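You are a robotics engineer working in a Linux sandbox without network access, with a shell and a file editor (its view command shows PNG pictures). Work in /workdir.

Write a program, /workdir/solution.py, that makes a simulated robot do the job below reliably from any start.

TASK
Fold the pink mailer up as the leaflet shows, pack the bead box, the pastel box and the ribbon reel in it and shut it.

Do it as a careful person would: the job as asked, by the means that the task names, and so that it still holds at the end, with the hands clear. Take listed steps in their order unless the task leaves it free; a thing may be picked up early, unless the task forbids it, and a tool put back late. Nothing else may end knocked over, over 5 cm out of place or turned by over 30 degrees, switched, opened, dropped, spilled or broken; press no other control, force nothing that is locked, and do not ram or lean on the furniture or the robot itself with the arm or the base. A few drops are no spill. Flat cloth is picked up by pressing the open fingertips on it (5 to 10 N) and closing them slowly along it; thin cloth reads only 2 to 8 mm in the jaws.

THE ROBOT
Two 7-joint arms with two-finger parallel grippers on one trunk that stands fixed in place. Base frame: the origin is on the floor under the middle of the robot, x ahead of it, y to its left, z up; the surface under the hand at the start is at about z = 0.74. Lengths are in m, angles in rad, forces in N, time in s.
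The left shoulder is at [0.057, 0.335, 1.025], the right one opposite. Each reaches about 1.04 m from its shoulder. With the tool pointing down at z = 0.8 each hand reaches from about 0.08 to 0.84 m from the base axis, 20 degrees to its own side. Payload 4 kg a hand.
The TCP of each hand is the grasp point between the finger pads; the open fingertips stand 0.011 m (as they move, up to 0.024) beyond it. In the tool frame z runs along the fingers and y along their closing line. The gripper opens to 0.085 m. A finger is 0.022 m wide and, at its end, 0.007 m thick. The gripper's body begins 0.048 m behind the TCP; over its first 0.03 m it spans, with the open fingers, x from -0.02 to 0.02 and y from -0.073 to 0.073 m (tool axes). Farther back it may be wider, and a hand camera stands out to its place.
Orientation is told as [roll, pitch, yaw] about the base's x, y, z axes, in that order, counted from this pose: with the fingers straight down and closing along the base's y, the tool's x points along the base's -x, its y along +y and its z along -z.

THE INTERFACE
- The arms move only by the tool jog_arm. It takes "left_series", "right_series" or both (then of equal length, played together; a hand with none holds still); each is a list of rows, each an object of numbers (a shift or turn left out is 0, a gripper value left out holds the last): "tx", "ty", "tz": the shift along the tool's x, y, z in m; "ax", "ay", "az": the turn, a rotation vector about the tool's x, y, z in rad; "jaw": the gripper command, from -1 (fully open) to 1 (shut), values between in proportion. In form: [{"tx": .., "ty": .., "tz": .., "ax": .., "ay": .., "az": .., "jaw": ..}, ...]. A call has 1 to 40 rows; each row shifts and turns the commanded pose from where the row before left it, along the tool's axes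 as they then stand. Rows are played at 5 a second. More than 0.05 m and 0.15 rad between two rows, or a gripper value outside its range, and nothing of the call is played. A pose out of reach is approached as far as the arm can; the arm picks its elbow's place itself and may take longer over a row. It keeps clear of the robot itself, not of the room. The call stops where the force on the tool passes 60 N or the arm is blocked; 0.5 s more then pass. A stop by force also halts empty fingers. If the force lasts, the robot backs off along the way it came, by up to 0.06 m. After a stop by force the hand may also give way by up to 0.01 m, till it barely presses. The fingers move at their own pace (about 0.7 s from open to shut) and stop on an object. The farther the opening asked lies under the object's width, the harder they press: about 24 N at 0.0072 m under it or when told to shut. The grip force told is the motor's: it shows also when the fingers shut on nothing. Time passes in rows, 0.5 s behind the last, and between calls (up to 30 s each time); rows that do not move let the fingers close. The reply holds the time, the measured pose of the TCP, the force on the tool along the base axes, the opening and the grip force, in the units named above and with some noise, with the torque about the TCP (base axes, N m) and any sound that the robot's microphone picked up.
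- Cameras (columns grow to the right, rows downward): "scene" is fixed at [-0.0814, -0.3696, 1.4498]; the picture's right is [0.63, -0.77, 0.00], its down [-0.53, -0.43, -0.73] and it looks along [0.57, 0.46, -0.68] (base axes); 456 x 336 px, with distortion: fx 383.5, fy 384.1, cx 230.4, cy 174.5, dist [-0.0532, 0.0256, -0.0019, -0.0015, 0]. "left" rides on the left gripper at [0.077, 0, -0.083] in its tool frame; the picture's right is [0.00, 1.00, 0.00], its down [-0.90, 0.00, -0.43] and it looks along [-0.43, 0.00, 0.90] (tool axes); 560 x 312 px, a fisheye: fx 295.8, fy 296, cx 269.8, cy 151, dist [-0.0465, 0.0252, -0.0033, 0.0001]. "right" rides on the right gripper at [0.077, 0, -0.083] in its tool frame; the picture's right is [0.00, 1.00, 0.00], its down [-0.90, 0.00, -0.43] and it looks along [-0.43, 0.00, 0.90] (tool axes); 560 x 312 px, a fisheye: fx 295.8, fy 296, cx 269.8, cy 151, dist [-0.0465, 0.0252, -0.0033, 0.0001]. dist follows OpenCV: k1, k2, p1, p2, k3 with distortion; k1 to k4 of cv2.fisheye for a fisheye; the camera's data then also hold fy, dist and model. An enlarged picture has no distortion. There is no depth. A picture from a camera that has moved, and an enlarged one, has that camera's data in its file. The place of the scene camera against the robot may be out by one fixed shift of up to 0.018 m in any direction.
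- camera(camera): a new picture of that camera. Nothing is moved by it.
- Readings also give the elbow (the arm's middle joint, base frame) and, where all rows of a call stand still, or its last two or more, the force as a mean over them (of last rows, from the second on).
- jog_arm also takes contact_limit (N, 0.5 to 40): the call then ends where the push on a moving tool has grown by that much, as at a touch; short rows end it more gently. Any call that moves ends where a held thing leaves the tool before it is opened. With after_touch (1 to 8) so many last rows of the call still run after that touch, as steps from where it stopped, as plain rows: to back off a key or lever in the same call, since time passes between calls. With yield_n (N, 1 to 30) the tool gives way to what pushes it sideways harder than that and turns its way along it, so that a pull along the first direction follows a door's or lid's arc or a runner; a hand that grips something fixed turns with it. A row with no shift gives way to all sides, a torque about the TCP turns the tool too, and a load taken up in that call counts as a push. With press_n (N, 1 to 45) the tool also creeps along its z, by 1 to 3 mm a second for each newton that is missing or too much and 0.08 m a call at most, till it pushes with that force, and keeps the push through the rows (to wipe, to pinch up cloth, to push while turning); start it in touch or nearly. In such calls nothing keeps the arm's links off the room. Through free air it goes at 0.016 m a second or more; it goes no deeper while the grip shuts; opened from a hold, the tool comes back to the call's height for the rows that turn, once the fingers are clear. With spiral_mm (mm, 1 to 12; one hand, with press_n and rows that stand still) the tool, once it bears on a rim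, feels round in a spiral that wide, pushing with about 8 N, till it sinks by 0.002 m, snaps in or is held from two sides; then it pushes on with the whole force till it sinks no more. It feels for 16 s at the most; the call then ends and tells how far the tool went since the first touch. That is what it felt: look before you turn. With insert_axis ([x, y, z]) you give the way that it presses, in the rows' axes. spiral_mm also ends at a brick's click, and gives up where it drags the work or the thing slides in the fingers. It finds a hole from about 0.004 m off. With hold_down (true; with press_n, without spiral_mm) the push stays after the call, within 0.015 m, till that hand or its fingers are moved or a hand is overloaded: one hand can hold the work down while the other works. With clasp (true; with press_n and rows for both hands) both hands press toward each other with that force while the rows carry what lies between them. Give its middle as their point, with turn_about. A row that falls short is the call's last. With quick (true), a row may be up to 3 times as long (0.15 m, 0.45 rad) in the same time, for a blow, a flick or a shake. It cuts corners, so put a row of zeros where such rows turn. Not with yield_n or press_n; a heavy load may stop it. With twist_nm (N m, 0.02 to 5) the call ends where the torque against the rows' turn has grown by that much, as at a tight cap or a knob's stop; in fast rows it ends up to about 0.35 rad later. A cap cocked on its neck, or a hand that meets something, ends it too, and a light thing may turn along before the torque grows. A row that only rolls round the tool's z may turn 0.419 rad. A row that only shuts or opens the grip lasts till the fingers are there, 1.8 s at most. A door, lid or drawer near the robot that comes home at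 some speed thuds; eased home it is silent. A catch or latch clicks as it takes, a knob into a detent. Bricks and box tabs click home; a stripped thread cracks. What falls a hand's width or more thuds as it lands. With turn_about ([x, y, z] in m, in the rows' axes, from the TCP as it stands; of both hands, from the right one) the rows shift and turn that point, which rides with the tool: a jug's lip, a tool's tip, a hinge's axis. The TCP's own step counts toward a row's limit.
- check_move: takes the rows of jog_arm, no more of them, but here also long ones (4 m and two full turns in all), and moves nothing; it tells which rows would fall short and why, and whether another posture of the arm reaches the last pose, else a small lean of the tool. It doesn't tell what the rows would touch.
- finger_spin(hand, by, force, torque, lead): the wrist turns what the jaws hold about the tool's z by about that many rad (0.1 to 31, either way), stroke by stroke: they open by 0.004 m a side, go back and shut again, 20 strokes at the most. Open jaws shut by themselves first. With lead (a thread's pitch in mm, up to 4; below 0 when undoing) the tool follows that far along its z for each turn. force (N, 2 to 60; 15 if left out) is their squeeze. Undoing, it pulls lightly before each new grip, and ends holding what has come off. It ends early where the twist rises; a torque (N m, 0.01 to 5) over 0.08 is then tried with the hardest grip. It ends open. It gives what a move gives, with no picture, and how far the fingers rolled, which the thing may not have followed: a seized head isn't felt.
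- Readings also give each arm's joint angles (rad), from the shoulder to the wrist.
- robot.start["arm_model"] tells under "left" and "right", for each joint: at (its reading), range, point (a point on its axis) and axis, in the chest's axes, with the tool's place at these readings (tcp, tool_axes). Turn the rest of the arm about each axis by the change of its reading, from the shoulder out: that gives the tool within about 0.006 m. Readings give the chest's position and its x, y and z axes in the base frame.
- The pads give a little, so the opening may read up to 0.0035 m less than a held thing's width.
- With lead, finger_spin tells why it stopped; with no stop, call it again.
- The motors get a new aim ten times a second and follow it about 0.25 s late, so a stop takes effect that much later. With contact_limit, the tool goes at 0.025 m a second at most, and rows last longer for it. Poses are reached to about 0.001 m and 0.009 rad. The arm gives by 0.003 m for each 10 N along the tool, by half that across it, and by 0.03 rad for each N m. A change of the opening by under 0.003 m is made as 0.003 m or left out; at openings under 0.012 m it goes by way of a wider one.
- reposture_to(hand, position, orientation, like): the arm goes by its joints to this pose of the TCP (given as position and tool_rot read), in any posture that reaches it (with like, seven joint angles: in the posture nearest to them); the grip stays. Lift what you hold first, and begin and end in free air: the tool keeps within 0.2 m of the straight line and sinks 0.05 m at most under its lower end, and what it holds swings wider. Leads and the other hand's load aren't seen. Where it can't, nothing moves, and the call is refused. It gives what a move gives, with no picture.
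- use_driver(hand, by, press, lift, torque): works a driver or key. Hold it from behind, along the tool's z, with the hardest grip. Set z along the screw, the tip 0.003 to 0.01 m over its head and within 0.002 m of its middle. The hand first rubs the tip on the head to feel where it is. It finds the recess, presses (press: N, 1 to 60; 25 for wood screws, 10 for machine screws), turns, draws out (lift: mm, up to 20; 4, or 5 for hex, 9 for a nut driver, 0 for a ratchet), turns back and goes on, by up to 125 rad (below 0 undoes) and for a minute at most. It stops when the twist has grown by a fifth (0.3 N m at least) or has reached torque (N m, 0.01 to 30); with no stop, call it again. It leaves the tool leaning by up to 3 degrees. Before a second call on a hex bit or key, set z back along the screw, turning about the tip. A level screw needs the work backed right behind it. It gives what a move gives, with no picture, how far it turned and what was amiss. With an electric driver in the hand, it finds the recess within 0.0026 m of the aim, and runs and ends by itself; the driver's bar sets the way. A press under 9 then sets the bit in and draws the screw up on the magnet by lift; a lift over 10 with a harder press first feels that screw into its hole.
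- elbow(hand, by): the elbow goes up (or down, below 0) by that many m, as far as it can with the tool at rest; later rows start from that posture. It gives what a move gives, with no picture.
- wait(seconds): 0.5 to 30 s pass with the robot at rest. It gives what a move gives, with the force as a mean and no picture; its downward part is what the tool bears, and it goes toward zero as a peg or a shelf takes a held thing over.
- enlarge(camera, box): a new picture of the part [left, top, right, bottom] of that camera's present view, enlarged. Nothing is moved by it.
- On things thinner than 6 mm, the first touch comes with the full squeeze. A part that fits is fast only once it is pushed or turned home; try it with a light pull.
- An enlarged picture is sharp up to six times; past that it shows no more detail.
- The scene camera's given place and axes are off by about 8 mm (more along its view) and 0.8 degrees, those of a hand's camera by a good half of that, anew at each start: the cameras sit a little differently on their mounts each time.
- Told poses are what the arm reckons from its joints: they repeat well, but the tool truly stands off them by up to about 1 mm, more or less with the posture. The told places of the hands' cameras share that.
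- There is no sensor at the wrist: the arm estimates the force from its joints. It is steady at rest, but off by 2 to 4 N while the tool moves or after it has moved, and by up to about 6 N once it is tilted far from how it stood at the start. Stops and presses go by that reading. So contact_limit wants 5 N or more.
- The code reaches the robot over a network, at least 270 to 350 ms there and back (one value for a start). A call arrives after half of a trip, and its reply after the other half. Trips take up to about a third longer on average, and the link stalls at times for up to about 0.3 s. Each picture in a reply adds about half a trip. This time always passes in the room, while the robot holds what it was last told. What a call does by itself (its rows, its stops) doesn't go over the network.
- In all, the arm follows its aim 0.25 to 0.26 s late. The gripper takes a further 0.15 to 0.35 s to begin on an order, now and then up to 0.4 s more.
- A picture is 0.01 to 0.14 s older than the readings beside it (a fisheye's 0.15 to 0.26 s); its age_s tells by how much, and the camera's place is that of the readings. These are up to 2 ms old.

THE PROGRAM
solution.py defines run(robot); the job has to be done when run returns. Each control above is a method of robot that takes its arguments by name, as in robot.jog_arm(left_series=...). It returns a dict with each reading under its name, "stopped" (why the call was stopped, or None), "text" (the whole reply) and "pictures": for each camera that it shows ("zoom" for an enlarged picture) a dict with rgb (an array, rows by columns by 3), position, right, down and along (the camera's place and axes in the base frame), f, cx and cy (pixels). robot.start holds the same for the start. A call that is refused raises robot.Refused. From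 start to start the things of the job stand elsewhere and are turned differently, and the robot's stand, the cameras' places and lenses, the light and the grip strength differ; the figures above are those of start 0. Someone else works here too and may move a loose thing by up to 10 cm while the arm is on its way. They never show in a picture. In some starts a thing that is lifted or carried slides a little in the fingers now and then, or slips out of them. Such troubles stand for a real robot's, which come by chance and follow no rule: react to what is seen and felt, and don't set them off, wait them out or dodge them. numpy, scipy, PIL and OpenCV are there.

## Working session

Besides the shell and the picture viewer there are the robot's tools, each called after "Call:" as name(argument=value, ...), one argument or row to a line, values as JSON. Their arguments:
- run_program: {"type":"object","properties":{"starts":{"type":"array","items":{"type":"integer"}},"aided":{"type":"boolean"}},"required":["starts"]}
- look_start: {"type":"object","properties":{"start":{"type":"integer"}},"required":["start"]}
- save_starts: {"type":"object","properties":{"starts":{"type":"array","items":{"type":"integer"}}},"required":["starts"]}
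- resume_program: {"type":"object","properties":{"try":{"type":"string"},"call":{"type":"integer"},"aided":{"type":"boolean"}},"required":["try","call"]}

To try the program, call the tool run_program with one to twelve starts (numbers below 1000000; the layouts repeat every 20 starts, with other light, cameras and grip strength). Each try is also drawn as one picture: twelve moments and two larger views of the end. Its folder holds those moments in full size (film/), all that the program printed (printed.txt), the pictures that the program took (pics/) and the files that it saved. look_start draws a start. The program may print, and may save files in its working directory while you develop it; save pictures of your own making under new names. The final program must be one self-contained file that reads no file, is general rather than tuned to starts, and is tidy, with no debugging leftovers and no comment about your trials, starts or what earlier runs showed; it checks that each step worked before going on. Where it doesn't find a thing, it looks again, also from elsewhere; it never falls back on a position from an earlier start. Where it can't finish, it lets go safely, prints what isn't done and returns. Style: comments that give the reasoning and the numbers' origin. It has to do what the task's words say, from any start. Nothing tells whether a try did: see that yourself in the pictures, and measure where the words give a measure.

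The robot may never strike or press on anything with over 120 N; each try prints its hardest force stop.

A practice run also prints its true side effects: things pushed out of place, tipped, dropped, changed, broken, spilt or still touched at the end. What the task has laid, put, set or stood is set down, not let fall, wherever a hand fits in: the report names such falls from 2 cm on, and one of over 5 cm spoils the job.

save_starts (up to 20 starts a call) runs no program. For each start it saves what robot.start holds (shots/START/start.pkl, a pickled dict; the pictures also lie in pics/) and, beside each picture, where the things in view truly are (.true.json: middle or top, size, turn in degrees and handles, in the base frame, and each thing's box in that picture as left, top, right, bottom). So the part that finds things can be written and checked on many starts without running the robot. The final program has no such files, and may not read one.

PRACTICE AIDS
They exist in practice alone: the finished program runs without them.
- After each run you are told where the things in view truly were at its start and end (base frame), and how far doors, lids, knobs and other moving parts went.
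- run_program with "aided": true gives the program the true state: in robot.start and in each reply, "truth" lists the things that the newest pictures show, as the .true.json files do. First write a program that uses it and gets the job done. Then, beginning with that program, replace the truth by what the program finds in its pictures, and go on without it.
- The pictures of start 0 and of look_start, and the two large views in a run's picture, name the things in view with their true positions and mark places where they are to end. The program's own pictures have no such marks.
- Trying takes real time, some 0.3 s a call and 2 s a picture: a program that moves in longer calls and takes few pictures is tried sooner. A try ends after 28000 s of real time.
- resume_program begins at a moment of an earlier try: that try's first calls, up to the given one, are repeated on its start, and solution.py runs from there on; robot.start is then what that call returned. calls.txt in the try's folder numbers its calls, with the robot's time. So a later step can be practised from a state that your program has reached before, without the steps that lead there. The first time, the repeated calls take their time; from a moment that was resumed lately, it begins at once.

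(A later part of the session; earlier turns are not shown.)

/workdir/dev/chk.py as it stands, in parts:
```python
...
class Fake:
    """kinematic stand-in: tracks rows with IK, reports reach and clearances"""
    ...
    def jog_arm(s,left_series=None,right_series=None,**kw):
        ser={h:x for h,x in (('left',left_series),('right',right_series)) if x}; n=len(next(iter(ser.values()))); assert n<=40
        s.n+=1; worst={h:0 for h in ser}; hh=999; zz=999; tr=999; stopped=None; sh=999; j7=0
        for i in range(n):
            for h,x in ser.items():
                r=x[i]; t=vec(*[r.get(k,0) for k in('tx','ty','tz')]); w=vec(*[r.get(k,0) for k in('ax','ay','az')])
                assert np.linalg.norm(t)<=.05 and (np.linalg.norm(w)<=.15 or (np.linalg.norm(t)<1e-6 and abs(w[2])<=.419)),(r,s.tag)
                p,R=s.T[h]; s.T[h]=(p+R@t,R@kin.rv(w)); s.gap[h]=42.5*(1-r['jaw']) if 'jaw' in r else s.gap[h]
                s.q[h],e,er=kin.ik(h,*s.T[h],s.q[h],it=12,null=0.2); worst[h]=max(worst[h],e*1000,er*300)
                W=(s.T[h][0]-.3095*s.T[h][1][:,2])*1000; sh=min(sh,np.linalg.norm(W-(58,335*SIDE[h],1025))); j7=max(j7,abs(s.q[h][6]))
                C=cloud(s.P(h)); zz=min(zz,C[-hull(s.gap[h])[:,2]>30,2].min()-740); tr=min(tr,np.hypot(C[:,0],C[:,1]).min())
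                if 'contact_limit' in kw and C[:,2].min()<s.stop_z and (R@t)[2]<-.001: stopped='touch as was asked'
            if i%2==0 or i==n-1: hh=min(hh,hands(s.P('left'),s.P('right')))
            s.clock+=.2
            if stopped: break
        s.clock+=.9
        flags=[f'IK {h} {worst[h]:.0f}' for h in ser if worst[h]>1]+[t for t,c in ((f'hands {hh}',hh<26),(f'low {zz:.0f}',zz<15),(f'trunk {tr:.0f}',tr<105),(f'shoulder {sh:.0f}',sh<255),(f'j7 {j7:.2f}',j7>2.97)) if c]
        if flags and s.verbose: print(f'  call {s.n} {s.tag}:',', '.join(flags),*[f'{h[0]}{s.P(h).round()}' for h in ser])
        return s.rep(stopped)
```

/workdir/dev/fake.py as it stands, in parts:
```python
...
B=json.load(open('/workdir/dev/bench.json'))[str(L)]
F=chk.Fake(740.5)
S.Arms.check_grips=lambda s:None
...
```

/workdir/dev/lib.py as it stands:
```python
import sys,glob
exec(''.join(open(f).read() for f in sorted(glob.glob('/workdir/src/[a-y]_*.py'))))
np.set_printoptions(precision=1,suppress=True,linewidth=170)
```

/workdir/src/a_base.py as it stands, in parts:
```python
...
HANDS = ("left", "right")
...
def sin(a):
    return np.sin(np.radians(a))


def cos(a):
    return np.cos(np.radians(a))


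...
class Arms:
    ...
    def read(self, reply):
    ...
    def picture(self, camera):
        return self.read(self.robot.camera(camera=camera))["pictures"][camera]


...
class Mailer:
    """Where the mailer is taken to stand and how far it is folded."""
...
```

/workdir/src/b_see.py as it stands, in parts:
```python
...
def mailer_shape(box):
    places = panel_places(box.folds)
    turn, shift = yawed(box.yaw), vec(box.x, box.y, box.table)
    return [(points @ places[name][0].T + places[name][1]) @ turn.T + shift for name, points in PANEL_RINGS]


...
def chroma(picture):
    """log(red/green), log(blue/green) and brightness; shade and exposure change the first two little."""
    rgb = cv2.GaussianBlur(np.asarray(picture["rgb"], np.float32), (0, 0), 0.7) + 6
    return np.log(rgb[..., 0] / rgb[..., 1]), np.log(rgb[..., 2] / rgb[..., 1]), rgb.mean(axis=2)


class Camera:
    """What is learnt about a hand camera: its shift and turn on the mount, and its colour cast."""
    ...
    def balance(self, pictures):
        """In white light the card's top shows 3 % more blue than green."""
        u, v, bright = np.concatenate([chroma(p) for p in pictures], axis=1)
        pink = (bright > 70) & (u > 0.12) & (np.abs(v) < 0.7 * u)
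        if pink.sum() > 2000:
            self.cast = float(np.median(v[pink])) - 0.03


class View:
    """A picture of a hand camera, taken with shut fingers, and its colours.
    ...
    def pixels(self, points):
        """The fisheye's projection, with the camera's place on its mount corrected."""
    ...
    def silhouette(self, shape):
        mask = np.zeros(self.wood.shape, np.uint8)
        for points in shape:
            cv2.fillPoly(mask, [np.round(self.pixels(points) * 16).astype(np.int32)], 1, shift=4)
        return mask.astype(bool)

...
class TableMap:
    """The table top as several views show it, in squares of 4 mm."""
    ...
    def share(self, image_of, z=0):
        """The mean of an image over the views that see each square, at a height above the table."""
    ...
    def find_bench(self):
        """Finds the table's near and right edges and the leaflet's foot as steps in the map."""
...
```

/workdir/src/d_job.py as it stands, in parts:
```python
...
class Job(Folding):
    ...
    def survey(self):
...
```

View /workdir/runs/035_start9/film.png

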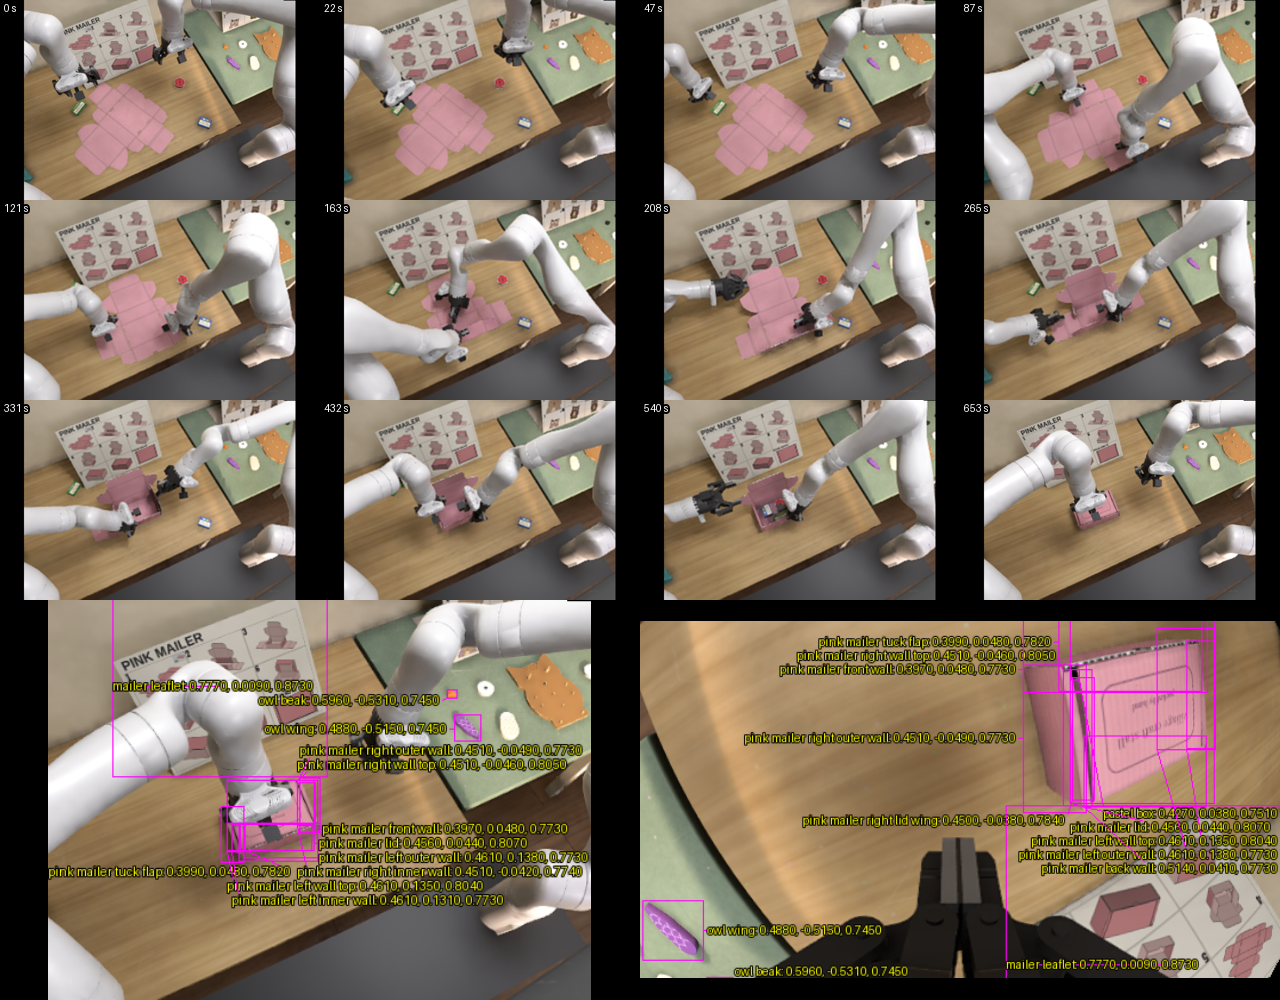

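```bash
cd /workdir/runs; tail -n 9 035_start18/notes.txt | cut -c1-230; grep -A1 -E '^16[2-6] ' 035_start18/log.txt | cut -c1-420; echo; grep -A1 -E '^(1[6-9]|20) ' 035_start0/log.txt | cut -c1-400; echo;  grep -E '^(2[3-9]|3[01]) ' 035_start11/log.txt | sed -E 's/ q \[[^]]*\]//g' | cut -c1-330;  grep -E '^(5[6-9]|6[0-4]) ' 035_start9/log.txt | sed -E 's/ q \[[^]]*\]//g'| cut -c1-330; grep lift 035_start18/notes.txt | head -2
```

```text
#140 pressed t=336.4 fL -1,2,2 fR 0,-1,3 | M 462,1,1 y0 t0 | BW88 FW88 LBE90 LFE90 LIW92 LOW90 LWT88 RBE90 RFE90 RIW93 ROW90 RWT86
#144 look [462.1   0.8  -0.4] misfit 0.000 t=None fL -0,0,-0 fR -1,0,-1 | M 462,1,0 y0 t0 | BW88 FW89 LBE90 LFE90 LIW92 LOW90 LWT88 RBE90 RFE90 RIW93 ROW90 RWT86 || 
#147 bead box at [ 584.7 -259.6] yaw 124 fit 0.98 t=None fL -0,1,0 fR -3,-2,0 | M 462,1,0 y0 t0 | BW88 FW89 LBE90 LFE90 LIW92 LOW90 LWT88 RBE90 RFE90 RIW93 ROW90 RWT86 || true [ 585. -259.  749.] 125.0
#150 gripped 41.9 t=355.1 fL -0,1,1 fR -1,-1,1 | M 462,1,0 y0 t0 | BW88 FW89 LBE90 LFE90 LIW92 LOW90 LWT88 RBE90 RFE90 RIW93 ROW90 RWT86
#153 set down 0.3 t=363.8 fL -0,1,0 fR 0,-2,2 | M 462,1,0 y0 t0 | BW89 FW89 LBE90 LFE90 LIW92 LOW90 LWT88 RBE90 RFE90 RIW93 ROW90 RWT86
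#157 look [462.1   1.4  -0.2] misfit 0.004 t=None fL -0,1,0 fR -1,-1,-1 | M 462,1,0 y0 t0 | BW89 FW89 LBE90 LFE90 LIW92 LOW90 LWT88 RBE90 RFE90 RIW93 ROW90 RWT86 || 
#159 ribbon reel at [ 720.7 -138.9] yaw -0 fit 0.85 t=None fL -1,1,1 fR -1,-2,1 | M 461,1,0 y0 t0 | BW89 FW89 LBE90 LFE90 LIW92 LOW90 LWT88 RBE90 RFE90 RIW93 ROW90 RWT86 || true [ 721. -139.  749.] -65.0
#162 gripped 50.2 t=378.9 fL -0,2,0 fR -0,0,1 | M 461,1,0 y0 t0 | BW89 FW89 LBE90 LFE90 LIW92 LOW90 LWT88 RBE90 RFE90 RIW93 ROW90 RWT86
#166 at trouble t=386.9 fL -1,2,0 fR -0,-2,6 | M 416,79,46 y-37 t52 | BW85 FW91 LBE90 LFE90 LIW92 LOW90 LWT95 LID82 RBE90 RFE90 RIW86 RLW-10 ROW90 RWT94 TF-12
162 t=378.9 L aim [432.1 215.7 910.1  20.   -0.   15.    0. ] off [-0.2 -0.   0.1  0.  -0.1 -0.   0. ] f [-0.3  1.7  0.5] q [-0.7  0.6 -1.2  1.9  0.4  0.9  2.2] | R aim [ 723.  -140.2  747.1  -30.   -15.6    9.    41. ] off [-0.1  0.   0.2 -0.1 -0.  -0.1  9.2] f [-0.4  0.   1.2] q [ 0.2  1.1 -0.5  1.1  0.9  1.   1.7] | M 461,1,0 y0 t0 | BW89 FW89 LBE90 LFE90 LIW92 LOW90 LWT88 RBE90 RFE90 RIW93 ROW90 RWT86
      
163 t=379.9 L aim [432.1 215.7 910.1  20.   -0.   15.    0. ] off [-0.1 -0.   0.1  0.  -0.1 -0.   0. ] f [-0.2  1.6  0.4] q [-0.7  0.6 -1.2  1.9  0.4  0.9  2.2] | R aim [ 723.  -140.2  779.1  -30.   -15.6    9.    41. ] off [-0.1 -0.3 -0.  -0.1  0.  -0.1  9.2] f [ 0.2 -2.2 -0.5] q [ 0.2  1.1 -0.5  1.1  0.8  1.   1.8] | M 461,1,0 y0 t0 | BW89 FW89 LBE90 LFE90 LIW92 LOW90 LWT88 RBE90 RFE90 RIW93 ROW90 RWT86
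      
164 t=384.6 L aim [432.1 215.7 910.1  20.   -0.   15.    0. ] off [-0.4 -0.2  0.3  0.  -0.1 -0.1  0. ] f [-1.2  1.4  0.5] q [-0.7  0.6 -1.2  1.9  0.4  0.9  2.2] | R aim [491.6 -26.7 779.5   1.1 -18.    7.8  41. ] off [ 2.8  2.1 16.8 -0.   1.7 -2.2  9.2] f [-1.6 -9.1 29.8] q [ 0.4  0.8 -0.6  1.7  1.   0.9  1.6] | M 421,72,47 y-38 t54 | BW90 FW90 LBE90 LFE90 LIW92 LOW90 LWT95 LID79 RBE90 RFE90 RIW84 RLW-19 ROW90 RWT95 
      
165 t=385.7 L aim [432.1 215.7 910.1  20.   -0.   15.    0. ] off [-0.5 -0.2  0.6  0.  -0.1 -0.1  0. ] f [-1.2  1.1  0.6] q [-0.7  0.6 -1.2  1.9  0.4  0.9  2.2] | R aim [491.6 -26.7 779.5   1.1 -18.    7.8  41. ] off [ 1.6  4.1 15.5  0.1  1.5 -2.4  9.2] f [ -1.5 -11.1  55.9] q [ 0.4  0.8 -0.6  1.7  1.   0.9  1.6] | M 420,73,47 y-38 t53 | BW90 FW90 LBE90 LFE90 LIW92 LOW90 LWT95 LID81 RBE90 RFE90 RIW84 RLW-20 ROW90 RWT
      
166 t=386.9 L aim [432.1 215.7 910.1  20.   -0.   15.    0. ] off [-0.4  0.4  0.1  0.  -0.1 -0.   0. ] f [-1.3  1.7  0.5] q [-0.7  0.6 -1.2  1.9  0.4  0.9  2.2] | R aim [491.6 -26.7 779.5   1.1 -18.    7.8  41. ] off [ 1.9  7.2 14.6 -0.2  1.1 -2.3  9.2] f [-0.4 -1.9  5.8] q [ 0.4  0.8 -0.6  1.7  1.   0.9  1.6] | M 416,79,46 y-37 t52 | BW85 FW91 LBE90 LFE90 LIW92 LOW90 LWT95 LID82 RBE90 RFE90 RIW86 RLW-10 ROW90 RWT94 
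      stops so far: 1, the hardest at 74 N / stopped in row 1 (right hand): the force on the tool passed its limit at 74 N (the readings are from after the stop); the commanded pose is now the measured one

16 t=29.8 L aim [364.6 293.7 909.5  20.    0.1  15.    0. ] off [-0.2  0.  -0.  -0.1  0.1 -0.   0. ] f [-0.1  0.9  0. ] q [-0.9  0.3 -0.9  2.1 -0.1  0.9  2.9] | R aim [ 292.8 -149.1  774.3  -55.9  -10.1   14.9   66. ] off [-0.8  0.  -0.3 -0.2  0.3  0.2  0.3] f [-0.4  1.   0.7] q [ 0.9  0.6 -0.2  2.3  0.7  0.6  0.5] | M 395,78,0 y17 t0 | 
      
17 t=31.8 L aim [364.6 293.7 909.5  20.    0.1  15.    0. ] off [-0.2  0.1 -0.  -0.  -0.  -0.1  0. ] f [-0.1  0.8  0. ] q [-0.9  0.3 -0.9  2.1 -0.1  0.9  2.9] | R aim [ 292.8 -149.1  752.3  -55.9  -10.1   14.9   66. ] off [-0.  -0.6  0.1 -0.1  0.2  0.   0.3] f [-0.1  1.6  0.1] q [ 0.9  0.6 -0.1  2.3  0.8  0.5  0.4] | M 395,78,0 y17 t0 | 
      
18 t=33.8 L aim [364.6 293.7 909.5  20.    0.1  15.    0. ] off [-0.2  0.1 -0.  -0.  -0.  -0.1  0. ] f [-0.1  0.9  0. ] q [-0.9  0.3 -0.9  2.1 -0.1  0.9  2.9] | R aim [ 293.6 -150.3  747.9  -55.9  -10.1   14.9   33. ] off [-0.7  0.3  1.2  0.4  0.1  0.   9. ] f [-1.8  1.7 -1.2] q [ 0.9  0.6 -0.1  2.3  0.8  0.5  0.4] | M 395,78,0 y17 t0 | 
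      
19 t=34.8 L aim [364.6 293.7 909.5  20.    0.1  15.    0. ] off [-0.2  0.1 -0.  -0.  -0.  -0.1  0. ] f [0.1 0.2 1. ] q [-0.9  0.3 -0.9  2.1 -0.1  0.9  2.9] | R aim [ 293.6 -150.3  779.9  -55.9  -10.1   14.9   33. ] off [-0.1 -0.1  1.6  0.4  0.  -0.1  9. ] f [-1.8  1.5 -1.5] q [ 0.8  0.5 -0.2  2.3  0.7  0.6  0.5] | M 395,78,0 y17 t0 | 
      
20 t=35.7 L aim [364.6 293.7 909.5  20.    0.1  15.    0. ] off [-0.2  0.1 -0.  -0.  -0.  -0.1  0. ] f [0.  0.6 1.3] q [-0.9  0.3 -0.9  2.1 -0.1  0.9  2.9] | R aim [ 295.6 -176.   780.4  -62.6   -8.1   15.5   33. ] off [-1.7 18.3 -0.5  4.9 -1.7 -0.6 -1.1] f [-0.3  2.6 -0.3] q [ 0.8  0.5 -0.2  2.3  0.7  0.6  0.5] | M 395,78,0 y17 t0 | 
      stopped in row 1 (right hand): the held thing left the tool; the commanded pose is now the measured one

23 t=48.9 L aim [270.8  38.1 748.8   0.5   0.    0.    0. ] off [-0.   0.3  0.2 -0.1 -0.   0.1  0. ] f [0.8 1.6 2.4] | R aim [ 452.8   39.8  756.8 -129.5   25.5  -21.     0. ] off [ 0.   0.4  0.4  0.1  0.3 -0.   0. ] f [-0.7  0.4  2.9] | M 411,9,0 y1 t0 | 
24 t=50.9 L aim [270.8  38.2 748.9   0.5  -0.    0.    0. ] off [-0.   0.3  0.  -0.1 -0.   0.1  0. ] f [0.6 1.8 2.3] | R aim [ 452.8   40.   731.9 -129.4   25.6  -21.     0. ] off [-0.3 -0.1 13.5  0.1  0.  -0.   0. ] f [-2.  -0.9  3.3] | M 411,9,0 y1 t0 | 
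25 t=52.2 L aim [270.8  38.2 748.9   0.5  -0.    0.    0. ] off [-0.3  0.2  0.2 -0.1 -0.1  0.1  0. ] f [0.5 2.  2.3] | R aim [ 452.5   39.9  745.4 -129.3   25.6  -21.     0. ] off [ 0.  -0.  -1.6  0.1  0.2 -0.2  0. ] f [-6.5 -7.  26. ] | M 411,9,0 y1 t0 | 
26 t=54.0 L aim [270.8  38.2 723.9   0.5  -0.    0.    0. ] off [-0.5 -0.3 16.4 -0.1 -0.   0.1  0. ] f [1.2 1.  3.5] | R aim [ 452.6   39.8  743.8 -129.2   25.8  -21.2    0. ] off [ 0.1  0.1 -0.1  0.1  0.1  0.1  0. ] f [-6.8 -7.4 28.1] | M 411,9,0 y1 t0 | 
27 t=55.5 L aim [285.8  38.2 739.8   0.5   0.    0.    0. ] off [-5.7  0.5  0.6 -0.3  0.6  0.   0. ] f [-10.3   0.5   5.8] | R aim [ 452.6   39.8  743.8 -129.2   25.8  -21.2    0. ] off [ 2.6  1.3  0.1  0.2 -0.3 -0.   0. ] f [-2.5 -4.8 27.3] | M 413,10,0 y1 t0 | 
28 t=58.5 L aim [299.   38.4 773.5   0.5 -12.   -0.1   0. ] off [-0.   0.8  0.2  0.1  0.1  0.1  0. ] f [-0.5  0.2  2.3] | R aim [ 452.6   39.8  743.8 -129.2   25.8  -21.2    0. ] off [ 4.8  1.7  0.   0.  -0.5 -0.3  0. ] f [ 0.1 -3.4 28.2] | M 416,11,0 y0 t0 | 
29 t=59.9 L aim [275.6  39.8 740.6   0.5   0.    0.    0. ] off [-0.5  0.6 -0.2 -0.1 -0.1 -0.1  0. ] f [2.1 0.5 2.9] | R aim [ 452.6   39.8  743.8 -129.2   25.8  -21.2    0. ] off [ 4.8  1.7  0.   0.  -0.5 -0.3  0. ] f [ 0.  -3.5 28. ] | M 416,11,0 y0 t0 | 
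30 t=63.7 L aim [303.8  40.1 773.5   0.5 -12.   -0.1   0. ] off [-8.2  0.8 -0.4 -0.1  0.9 -0.1  0. ] f [-15.6   2.7   6.7] | R aim [ 452.6   39.8  743.8 -129.2   25.8  -21.2    0. ] off [ 7.3  2.2  0.   0.1 -0.8 -0.4  0. ] f [ 3.2 -1.8 27.3] | M 418,11,0 y0 t0 | FW33
31 t=65.7 L aim [387.2  40.9 775.3   0.5 -16.2  14.8   0. ] off [ 0.8  0.3 -0.4  0.2  0.1  0.1  0. ] f [-1.6  0.9  2.1] | R aim [ 452.6   39.8  743.8 -129.2   25.8  -21.2    0. ] off [ 8.1  2.2 -0.2 -0.  -0.9 -0.5  0. ] f [ 3.6 -1.4 27.4] | M 422,11,0 y0 t0 | FW11
56 t=134.0 L aim [224.3  69.8 749.1   0.1   0.    0.    0. ] off [ 0.  -0.8  0.3 -0.1 -0.   0.1  0. ] f [-0.8 -0.9  1.1] | R aim [ 406.3   70.1  757.1 -129.9   25.3  -21.2    0. ] off [-0.4 -0.1 -0.7  0.4  0.   0.   0. ] f [-0.2 -0.7 -0.2] | M 363,41,1 y0 t0 | 
57 t=136.1 L aim [224.3  69.5 749.2   0.    0.    0.    0. ] off [ 0.  -0.5  0.2 -0.  -0.   0.2  0. ] f [-0.9 -0.9  1. ] | R aim [ 406.1   70.   731.8 -129.8   25.3  -21.1    0. ] off [ 0.5  0.  13.5  0.1 -0.  -0.   0. ] f [-0.2  0.   1.2] | M 363,41,0 y0 t0 | 
58 t=137.7 L aim [224.3  69.5 749.2   0.    0.    0.    0. ] off [-0.3 -0.7  0.3 -0.  -0.   0.1  0. ] f [-0.8 -0.9  1. ] | R aim [ 406.6   70.   745.3 -129.7   25.3  -21.2    0. ] off [-0.  -0.  -1.6  0.3  0.3 -0.3  0. ] f [-3.8 -7.3 26.3] | M 363,41,0 y0 t0 | 
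59 t=139.5 L aim [224.3  69.5 724.2   0.    0.    0.    0. ] off [-1.1 -1.  16.  -0.2  0.   0.1  0. ] f [ 0.  -0.4  2.2] | R aim [ 406.6   70.   743.7 -129.4   25.6  -21.4    0. ] off [0.1 0.1 0.  0.  0.  0.  0. ] f [-3.9 -7.6 28.5] | M 363,41,0 y0 t0 | 
60 t=141.6 L aim [239.3  69.8 739.7   0.1   0.    0.    0. ] off [-6.8  0.7  0.7 -0.4  0.8  0.1  0. ] f [-15.2   1.3   5.9] | R aim [ 406.6   70.   743.7 -129.4   25.6  -21.4    0. ] off [ 1.8  1.2  0.2 -0.  -0.2 -0.2  0. ] f [ 0.1 -4.7 26.5] | M 365,41,0 y0 t0 | 
61 t=144.7 L aim [252.4  69.9 773.4   0.1 -12.   -0.    0. ] off [-6.9  1.2  0.1 -0.4  0.6 -0.   0. ] f [-16.7   1.5   5.2] | R aim [ 406.6   70.   743.7 -129.4   25.6  -21.4    0. ] off [ 4.4  1.8 -0.  -0.1 -0.5 -0.4  0. ] f [ 3.  -3.8 26.6] | M 368,42,0 y0 t0 | FW34
62 t=146.1 L aim [228.7  71.6 740.5   0.1   0.    0.    0. ] off [ 0.4  0.1  0.   0.2 -0.1  0.2  0. ] f [-1.1 -0.9  3.1] | R aim [ 406.6   70.   743.7 -129.4   25.6  -21.4    0. ] off [ 4.4  1.8 -0.  -0.1 -0.5 -0.4  0. ] f [ 2.5 -3.7 26.8] | M 368,42,0 y0 t0 | FW11
63 t=149.8 L aim [256.8  71.6 773.4   0.1 -12.   -0.    0. ] off [-0.8  0.7 -1.  -0.2  0.5  0.   0. ] f [-3.3  0.3  0.3] | R aim [ 406.6   70.   743.7 -129.4   25.6  -21.4    0. ] off [ 4.6  1.9  0.1 -0.3 -0.4 -0.5  0. ] f [ 2.  -5.1 29.1] | M 368,42,1 y0 t0 | FW45
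64 t=152.6 L aim [340.2  71.7 775.6   0.1 -16.1  15.    0. ] off [-3.3  0.2  0.3 -0.2  0.5 -0.   0. ] f [-7.8 -1.4  6.5] | R aim [ 406.6   70.   743.7 -129.4   25.6  -21.4    0. ] off [ 4.6  2.  -0.  -0.3 -0.5 -0.4  0. ] f [ 1.9 -5.  28.8] | M 368,42,0 y0 t0 | FW138 LFE-5 RFE-5
#28 lift 1 t=66.7 fL -12,2,2 fR -3,-2,27 | M 470,1,0 y1 t0 | FW32
#30 lift 2 t=71.8 fL -4,1,-1 fR -3,-2,27 | M 470,2,1 y1 t1 | FW44
```

View /workdir/runs/035_start18/film.png

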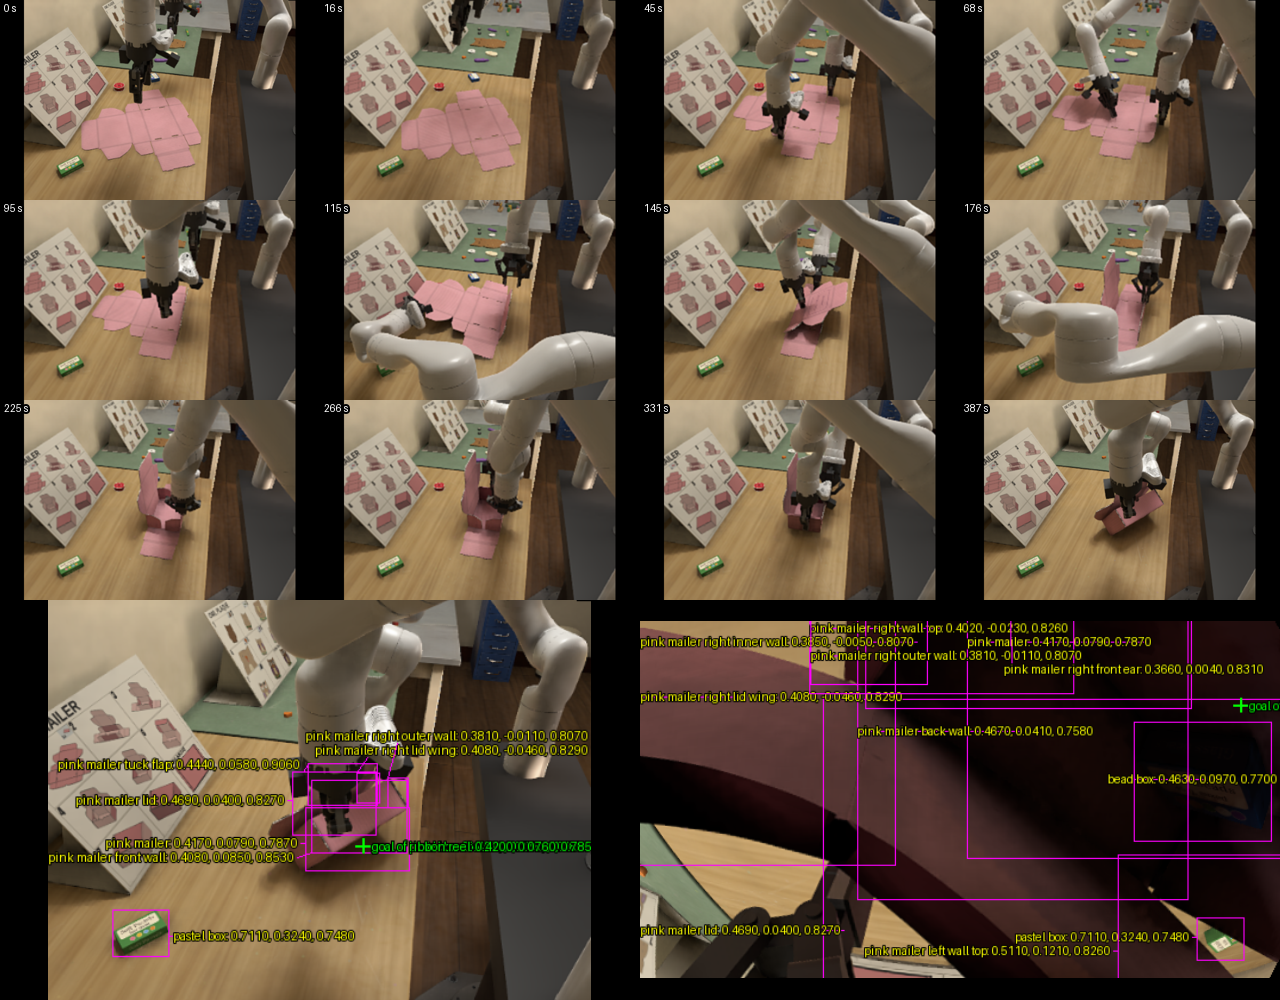

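```bash
cd /workdir; python3 - <<'E'
import json,glob
for L in (9,3):
  for f in glob.glob(f'/workdir/shots/{L}/pics/*.true.json'):
    for t in json.load(open(f))['things']:
        if 'leaflet' in t['name'] or t['name']=='pink mailer inside': print(t)
E
ls runs/035_start9 | grep -v pkl; grep -o "heard.*" runs/035_start9/log.txt | head; grep -i -o ".\{20\}click.\{20\}" runs/035_start9/log.txt runs/035_start18/log.txt | head; python3 - <<'E'
import pickle,glob
last=None
for f in sorted(glob.glob('/workdir/runs/035_start9/view*.pkl')):
    h,p,m,c,b,T=pickle.load(open(f,'rb')); l=T.get('mailer leaflet')
    if l and l['centre']!=last: print(f[-11:],l['centre'],l['yaw']); last=l['centre']
E
```

```text
{'name': 'pink mailer inside', 'top': [0.451, 0.083, 0.743], 'size': [0.142, 0.091], 'yaw': 27.0}
{'name': 'mailer leaflet', 'centre': [0.775, 0.017, 0.873], 'size': [0.42, 0.193, 0.265], 'yaw': -88.0, 'tilt': 0, 'foot_top_z': [0.74, 1.005], 'box': [66, -2, 230, 150]}
{'name': 'pink mailer inside', 'top': [0.451, 0.083, 0.743], 'size': [0.142, 0.091], 'yaw': 27.0}
{'name': 'mailer leaflet', 'centre': [0.775, 0.017, 0.873], 'size': [0.42, 0.193, 0.265], 'yaw': -88.0, 'tilt': 0, 'foot_top_z': [0.74, 1.005], 'box': [236, 188, 547, 437]}
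{'name': 'pink mailer inside', 'top': [0.451, 0.083, 0.743], 'size': [0.142, 0.091], 'yaw': 27.0}
{'name': 'mailer leaflet', 'centre': [0.775, 0.017, 0.873], 'size': [0.42, 0.193, 0.265], 'yaw': -88.0, 'tilt': 0, 'foot_top_z': [0.74, 1.005], 'box': [20, 181, 303, 406]}
{'name': 'pink mailer inside', 'top': [0.371, -0.047, 0.743], 'size': [0.142, 0.091], 'yaw': -91.0}
{'name': 'pink mailer inside', 'top': [0.371, -0.047, 0.743], 'size': [0.142, 0.091], 'yaw': -91.0}
{'name': 'pink mailer inside', 'top': [0.371, -0.047, 0.743], 'size': [0.142, 0.091], 'yaw': -91.0}
calls.txt
film
film.png
log.txt
notes.txt
pics
printed.txt
solution.py
heard: click, click
heard: click, click / stopped in row 6 (left hand): the force on the tool changed by as much as was asked; the commanded pose now lies on the row's line, as far along as the tool got
runs/035_start9/log.txt:      heard: click, click / stopped in row 6 
runs/035_start18/log.txt:      heard: click, click / stopped in row 6 
runs/035_start18/log.txt:      heard: click, click / stopped in row 6 
view015.pkl [0.775, 0.017, 0.873] -88.0
```

```bash
cd /workdir; python3 - <<'E'
s=open('dev/chk.py').read()
s=s.replace("sh=999; j7=0\n","sh=999; j7=0; lf=999\n")
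s=s.replace("                if 'contact_limit' in kw","""                if getattr(s,'leaf',None):
                    f,ly=s.leaf; lf=min(lf,np.maximum.reduce([(f+(C[:,2]-740)*.728-C[:,0])*.81,np.abs(C[:,1]-ly)-210,C[:,2]-1005]).min())
                if 'contact_limit' in kw""")
s=s.replace("(f'j7 {j7:.2f}',j7>2.97))","(f'j7 {j7:.2f}',j7>2.97),(f'leaflet {lf:.0f}',lf<15))")
open('dev/chk.py','w').write(s)
s=open('dev/fake.py').read()
s=s.replace("F=chk.Fake(740.5)","F=chk.Fake(740.5); F.leaf=B[2:]")
open('dev/fake.py','w').write(s)
E
python3 dev/fake.py 9 & python3 dev/fake.py 7; wait
```

```text
7 plan [500.   0.] [500.   0.] ['bead box']
time 512 calls 199
9 plan [363.  40.] [450.  40.] ['ribbon reel', 'pastel box']
time 566 calls 217
```

```bash
cd /workdir; python3 - <<'E'
import pickle,glob
for s in (9,18,11):
    d=pickle.load(open(sorted(glob.glob(f'/workdir/runs/035_start{s}/state*.pkl'))[0],'rb')); print(s,d['bench'],d['goods'])
E
cat > dev/t10.py <<'E'
exec(open('/workdir/dev/lib.py').read())
import pickle,json,os
from PIL import Image
def load(run,n=6):
    out=[]
    for f in sorted(glob.glob(f'runs/{run}/pics/*.png')):
        h=f.split('_')[-1][:-4]
        if h in HANDS and not f.split('/')[-1].startswith('000'):
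            p=json.load(open(f[:-4]+'.json')); p['rgb']=np.array(Image.open(f).convert('RGB')); out.append((h,p))
    return out[:n]
if __name__=='__main__':
  ims=[]
  for run in sys.argv[1:]:
    pics=load(run); cams={h:Camera() for h in HANDS}
    for h in HANDS: cams[h].balance([p for k,p in pics if k==h])
    views=[View(p,cams[h]) for h,p in pics]; M=TableMap(views,740); B=M.find_bench(); print(vars(B))
    rgb=np.dstack([M.share(lambda v:v.picture['rgb'][...,c]) for c in (2,1,0)]); wood=M.share(lambda v:v.wood)
    ims.append(np.hstack([rgb[::-1,::-1],np.dstack([wood*255]*3)[::-1,::-1]]).astype(np.uint8))
  cv2.imwrite('dev/a.png',cv2.resize(np.vstack(ims),None,fx=1.5,fy=1.5))
E
ls runs/035_start9/pics | head -8; python3 dev/t10.py 035_start9 035_start18
```

```text
9 {'yaw': np.float64(0.0), 'near': np.float64(198.0), 'right': np.float64(-382.0), 'foot': np.float64(682.0), 'leaflet': np.float64(20.0)} [(array([ 271.71954137, -223.50263701]), np.float64(44.036128049147244)), (array([ 512., -228.]), np.int64(-30)), (array([612., 308.]), np.int64(30))]
18 {'yaw': np.float64(0.0), 'near': np.float64(298.0), 'right': np.float64(-330.0), 'foot': np.float64(782.0), 'leaflet': np.float64(48.0)} [(array([ 585.91117419, -259.49851947]), np.float64(124.30022165547808)), (array([ 722.69800832, -138.20515792]), np.float64(1.1077504277950891)), (array([711.90655083, 324.56767752]), np.float64(140.60217221707762))]
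11 {'yaw': np.float64(0.0), 'near': np.float64(246.0), 'right': np.float64(-378.0), 'foot': np.float64(730.0), 'leaflet': np.float64(-40.0)} [(array([ 426.67738567, -313.71908532]), np.float64(42.54907052770149)), (array([ 589.16202374, -267.76030859]), np.float64(-0.21729499018021237)), (array([555.63736199, 333.57848711]), np.float64(86.53081489770985))]
000_left.json
000_left.png
000_right.json
000_right.png
000_scene.json
000_scene.png
005_left.json
005_left.png
{'yaw': np.float64(0.0), 'near': np.float64(198.0), 'right': np.float64(-382.0), 'foot': np.float64(686.0), 'leaflet': np.float64(8.0)}
{'yaw': np.float64(-0.5), 'near': np.float64(294.0), 'right': np.float64(-326.0), 'foot': np.float64(778.0), 'leaflet': np.float64(60.0)}
```

View /workdir/dev/a.png

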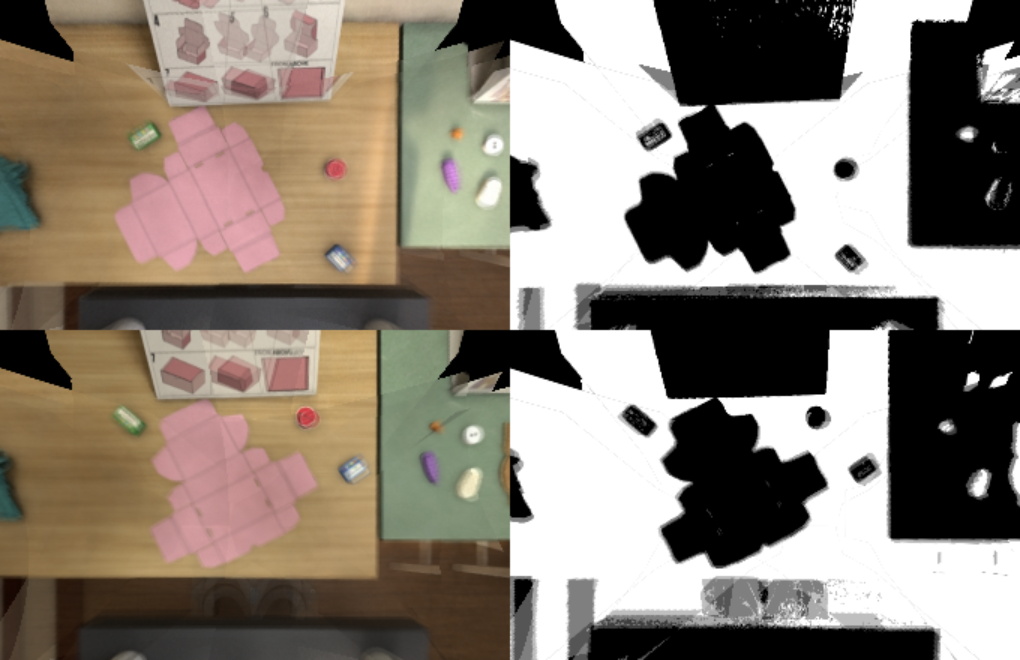

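```bash
cd /workdir; python3 - <<'E'
import pickle,glob,cv2,numpy as np
last=None
for f in sorted(glob.glob('/workdir/runs/035_start9/view*.pkl')):
    h,p,m,c,b,T=pickle.load(open(f,'rb')); l=T.get('pastel box')
    if l and l['centre']!=last: print(f[-11:],l['centre'],l['yaw']); last=l['centre']
fs=sorted(glob.glob('runs/035_start9/film/*')); print([f.split('/')[-1] for f in fs])
ims=[cv2.imread(f) for f in fs[3:11]]
ims=[cv2.resize(i[40:240,:220],None,fx=1.4,fy=1.4) for i in ims]
cv2.imwrite('dev/a.png',np.vstack([np.hstack(ims[:4]),np.hstack(ims[4:])]))
E
```

```text
view015.pkl [0.59, 0.286, 0.748] 124.0
view038.pkl [0.611, 0.306, 0.748] 120.0
view046.pkl [0.698, 0.278, 0.748] 131.0
view219.pkl [0.421, 0.031, 0.751] 90.0
view236.pkl [0.423, 0.031, 0.751] 90.0
view245.pkl [0.425, 0.031, 0.751] 90.0
view260.pkl [0.427, 0.038, 0.751] 86.0
['00_0s.png', '01_22s.png', '02_47s.png', '03_87s.png', '04_121s.png', '05_163s.png', '06_208s.png', '07_265s.png', '08_331s.png', '09_432s.png', '10_540s.png', '11_653s.png']
```

View /workdir/dev/a.png

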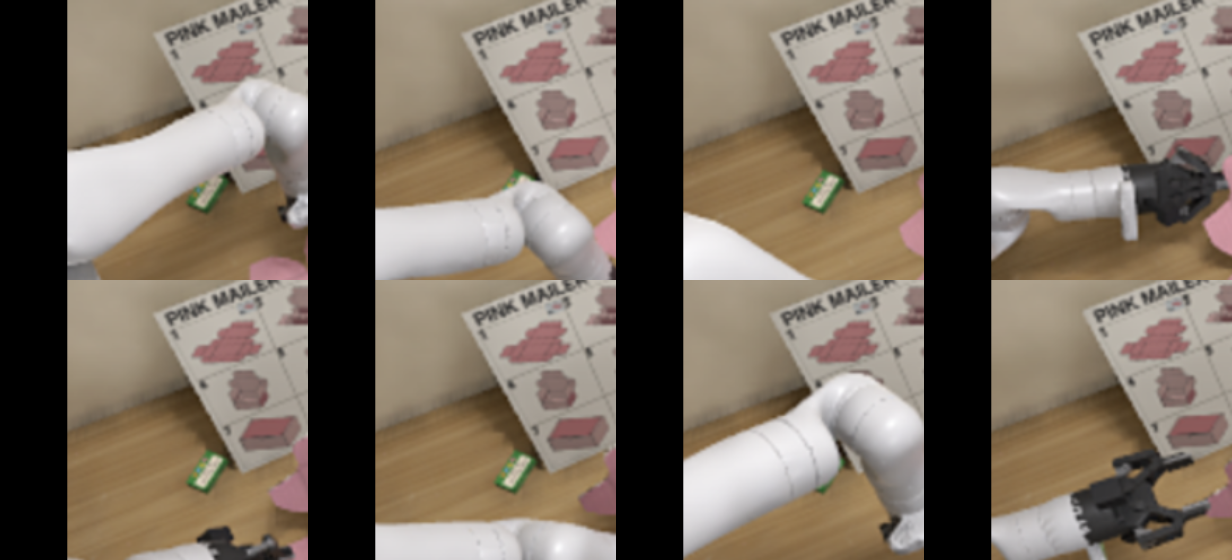

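```bash
cd /workdir; cat > dev/v1.py <<'E'
# v1.py run n n n : pictures with masks and tracked outline
exec(open('/workdir/dev/lib.py').read())
import pickle
def get(run,n):
    h,p,m,c,b,T=pickle.load(open(f'/workdir/runs/{run}/view{int(n):03d}.pkl','rb'))
    cam=Camera(); cam.mount,cam.cast=m,c; box=Mailer(0,0,0,0); vars(box).update(b)
    return View(p,cam),box,T
if __name__=='__main__':
  ims=[]
  for n in sys.argv[2:]:
    v,box,T=get(sys.argv[1],n)
    rgb=np.array(v.picture['rgb'])[...,::-1].copy(); m=np.zeros_like(rgb)
    m[v.wood]=(0,120,180)
    for c,col in (('pink',(200,100,255)),('red',(0,0,255)),('green',(0,255,0)),('blue',(255,80,0))): m[v.colour[c]]=col
    for r in mailer_shape(box)[::2]: cv2.polylines(m,[v.pixels(r).astype(np.int32)],True,(255,255,255),1)
    ims.append(np.hstack([rgb,m]))
  cv2.imwrite('/workdir/dev/a.png',np.vstack(ims))
E
python3 dev/v1.py 035_start9 114 219 245 260
```

```text
(no output)
```

View /workdir/dev/a.png

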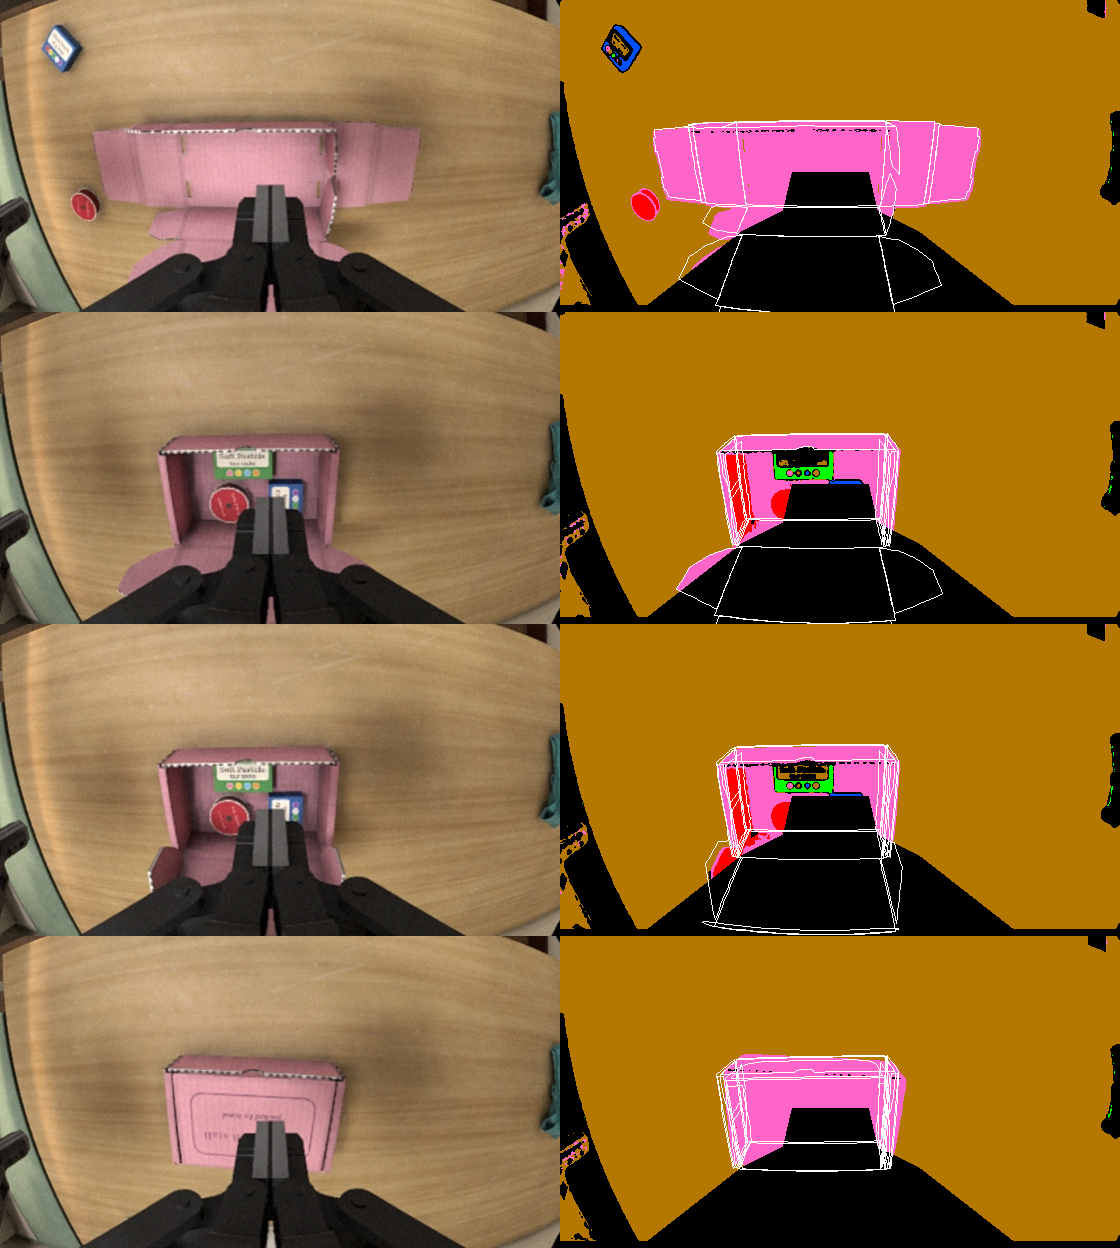

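```bash
cd /workdir; cat > dev/t11.py <<'E'
__name__='x'
exec(open('/workdir/dev/v1.py').read())
def stats(tag,v,T,box=None):
    u,w,b=chroma(v.picture); u=u+0.25*0
    t=T.get('ribbon reel')
    if t:
        c=np.array(t['centre'])*1e3+(0,0,9); m=v.silhouette([c+16*np.array([(cos(a),sin(a),0) for a in range(0,360,20)])])&v.free
        if m.sum()>30: print(tag,'reel u',np.percentile(u[m],(10,50,90)).round(2).tolist(),'v',np.median(w[m]).round(2),'b',np.median(b[m]).round(),end=' ')
        else: m=m&False
    if box:
        k=v.silhouette(mailer_shape(box))&v.free&~ndimage.binary_dilation(m,iterations=14); print('card u',np.percentile(u[k],(50,90,99)).round(2).tolist(),end='')
    print()
for s in (3,4,8,9,15,34):
    pics,T=pickle.load(open(f'runs/034_start{s}/survey.pkl','rb'))
    for h,p in pics[:2]: stats(f'{s}{h}',View(p,Camera()),T)
for run,ns in (('035_start9',(202,219,245)),('035_start18',(144,157,159))):
    for n in ns: v,box,T=get(run,n); stats(f'{run} {n}',v,T,box)
E
python3 dev/t11.py
```

```text
3left reel u [0.84, 0.94, 1.06] v 0.09 b 95.0 

4left reel u [0.86, 0.94, 1.06] v 0.03 b 131.0 

8left reel u [0.16, 0.63, 0.76] v -0.04 b 175.0 

9left reel u [0.85, 0.96, 1.07] v 0.07 b 107.0 
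9right reel u [0.84, 0.97, 1.02] v 0.09 b 122.0 
15left reel u [0.81, 0.93, 1.03] v 0.05 b 119.0 
15right reel u [0.69, 0.81, 0.89] v 0.03 b 131.0 
34left reel u [0.72, 0.87, 0.98] v 0.03 b 139.0 
34right reel u [0.69, 0.82, 0.95] v 0.03 b 142.0 
card u [0.35, 0.46, 0.68]
035_start9 219 reel u [0.75, 1.01, 1.09] v 0.1 b 107.0 card u [0.35, 0.59, 0.69]
035_start9 245 reel u [0.85, 1.03, 1.11] v 0.11 b 107.0 card u [0.35, 0.59, 0.68]
card u [0.36, 0.51, 0.65]
card u [0.34, 0.48, 0.65]
035_start18 159 reel u [0.7, 1.18, 1.27] v -0.01 b 65.0 Traceback (most recent call last):
  File "/workdir/dev/t11.py", line 17, in <module>
    for n in ns: v,box,T=get(run,n); stats(f'{run} {n}',v,T,box)
                                     ~~~~~^^^^^^^^^^^^^^^^^^^^^^
  File "/workdir/dev/t11.py", line 11, in stats
    k=v.silhouette(mailer_shape(box))&v.free&~ndimage.binary_dilation(m,iterations=14); print('card u',np.percentile(u[k],(50,90,99)).round(2).tolist(),end='')
                                                                                                       ~~~~~~~~~~~~~^^^^^^^^^^^^^^^^^
    return _quantile_unchecked(
        a, q, axis, out, overwrite_input, method, keepdims, weights)
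    return _ureduce(a,
                    func=_quantile_ureduce_func,
    ...<5 lines>...
                    overwrite_input=overwrite_input,
                    method=method)
    r = func(a, **kwargs)
    result = _quantile(arr,
                       quantiles=q,
    ...<2 lines>...
                       out=out,
                       weights=wgt)
    slices_having_nans = np.isnan(arr[-1, ...])
                                  ~~~^^^^^^^^^
IndexError: index -1 is out of bounds for axis 0 with size 0
```

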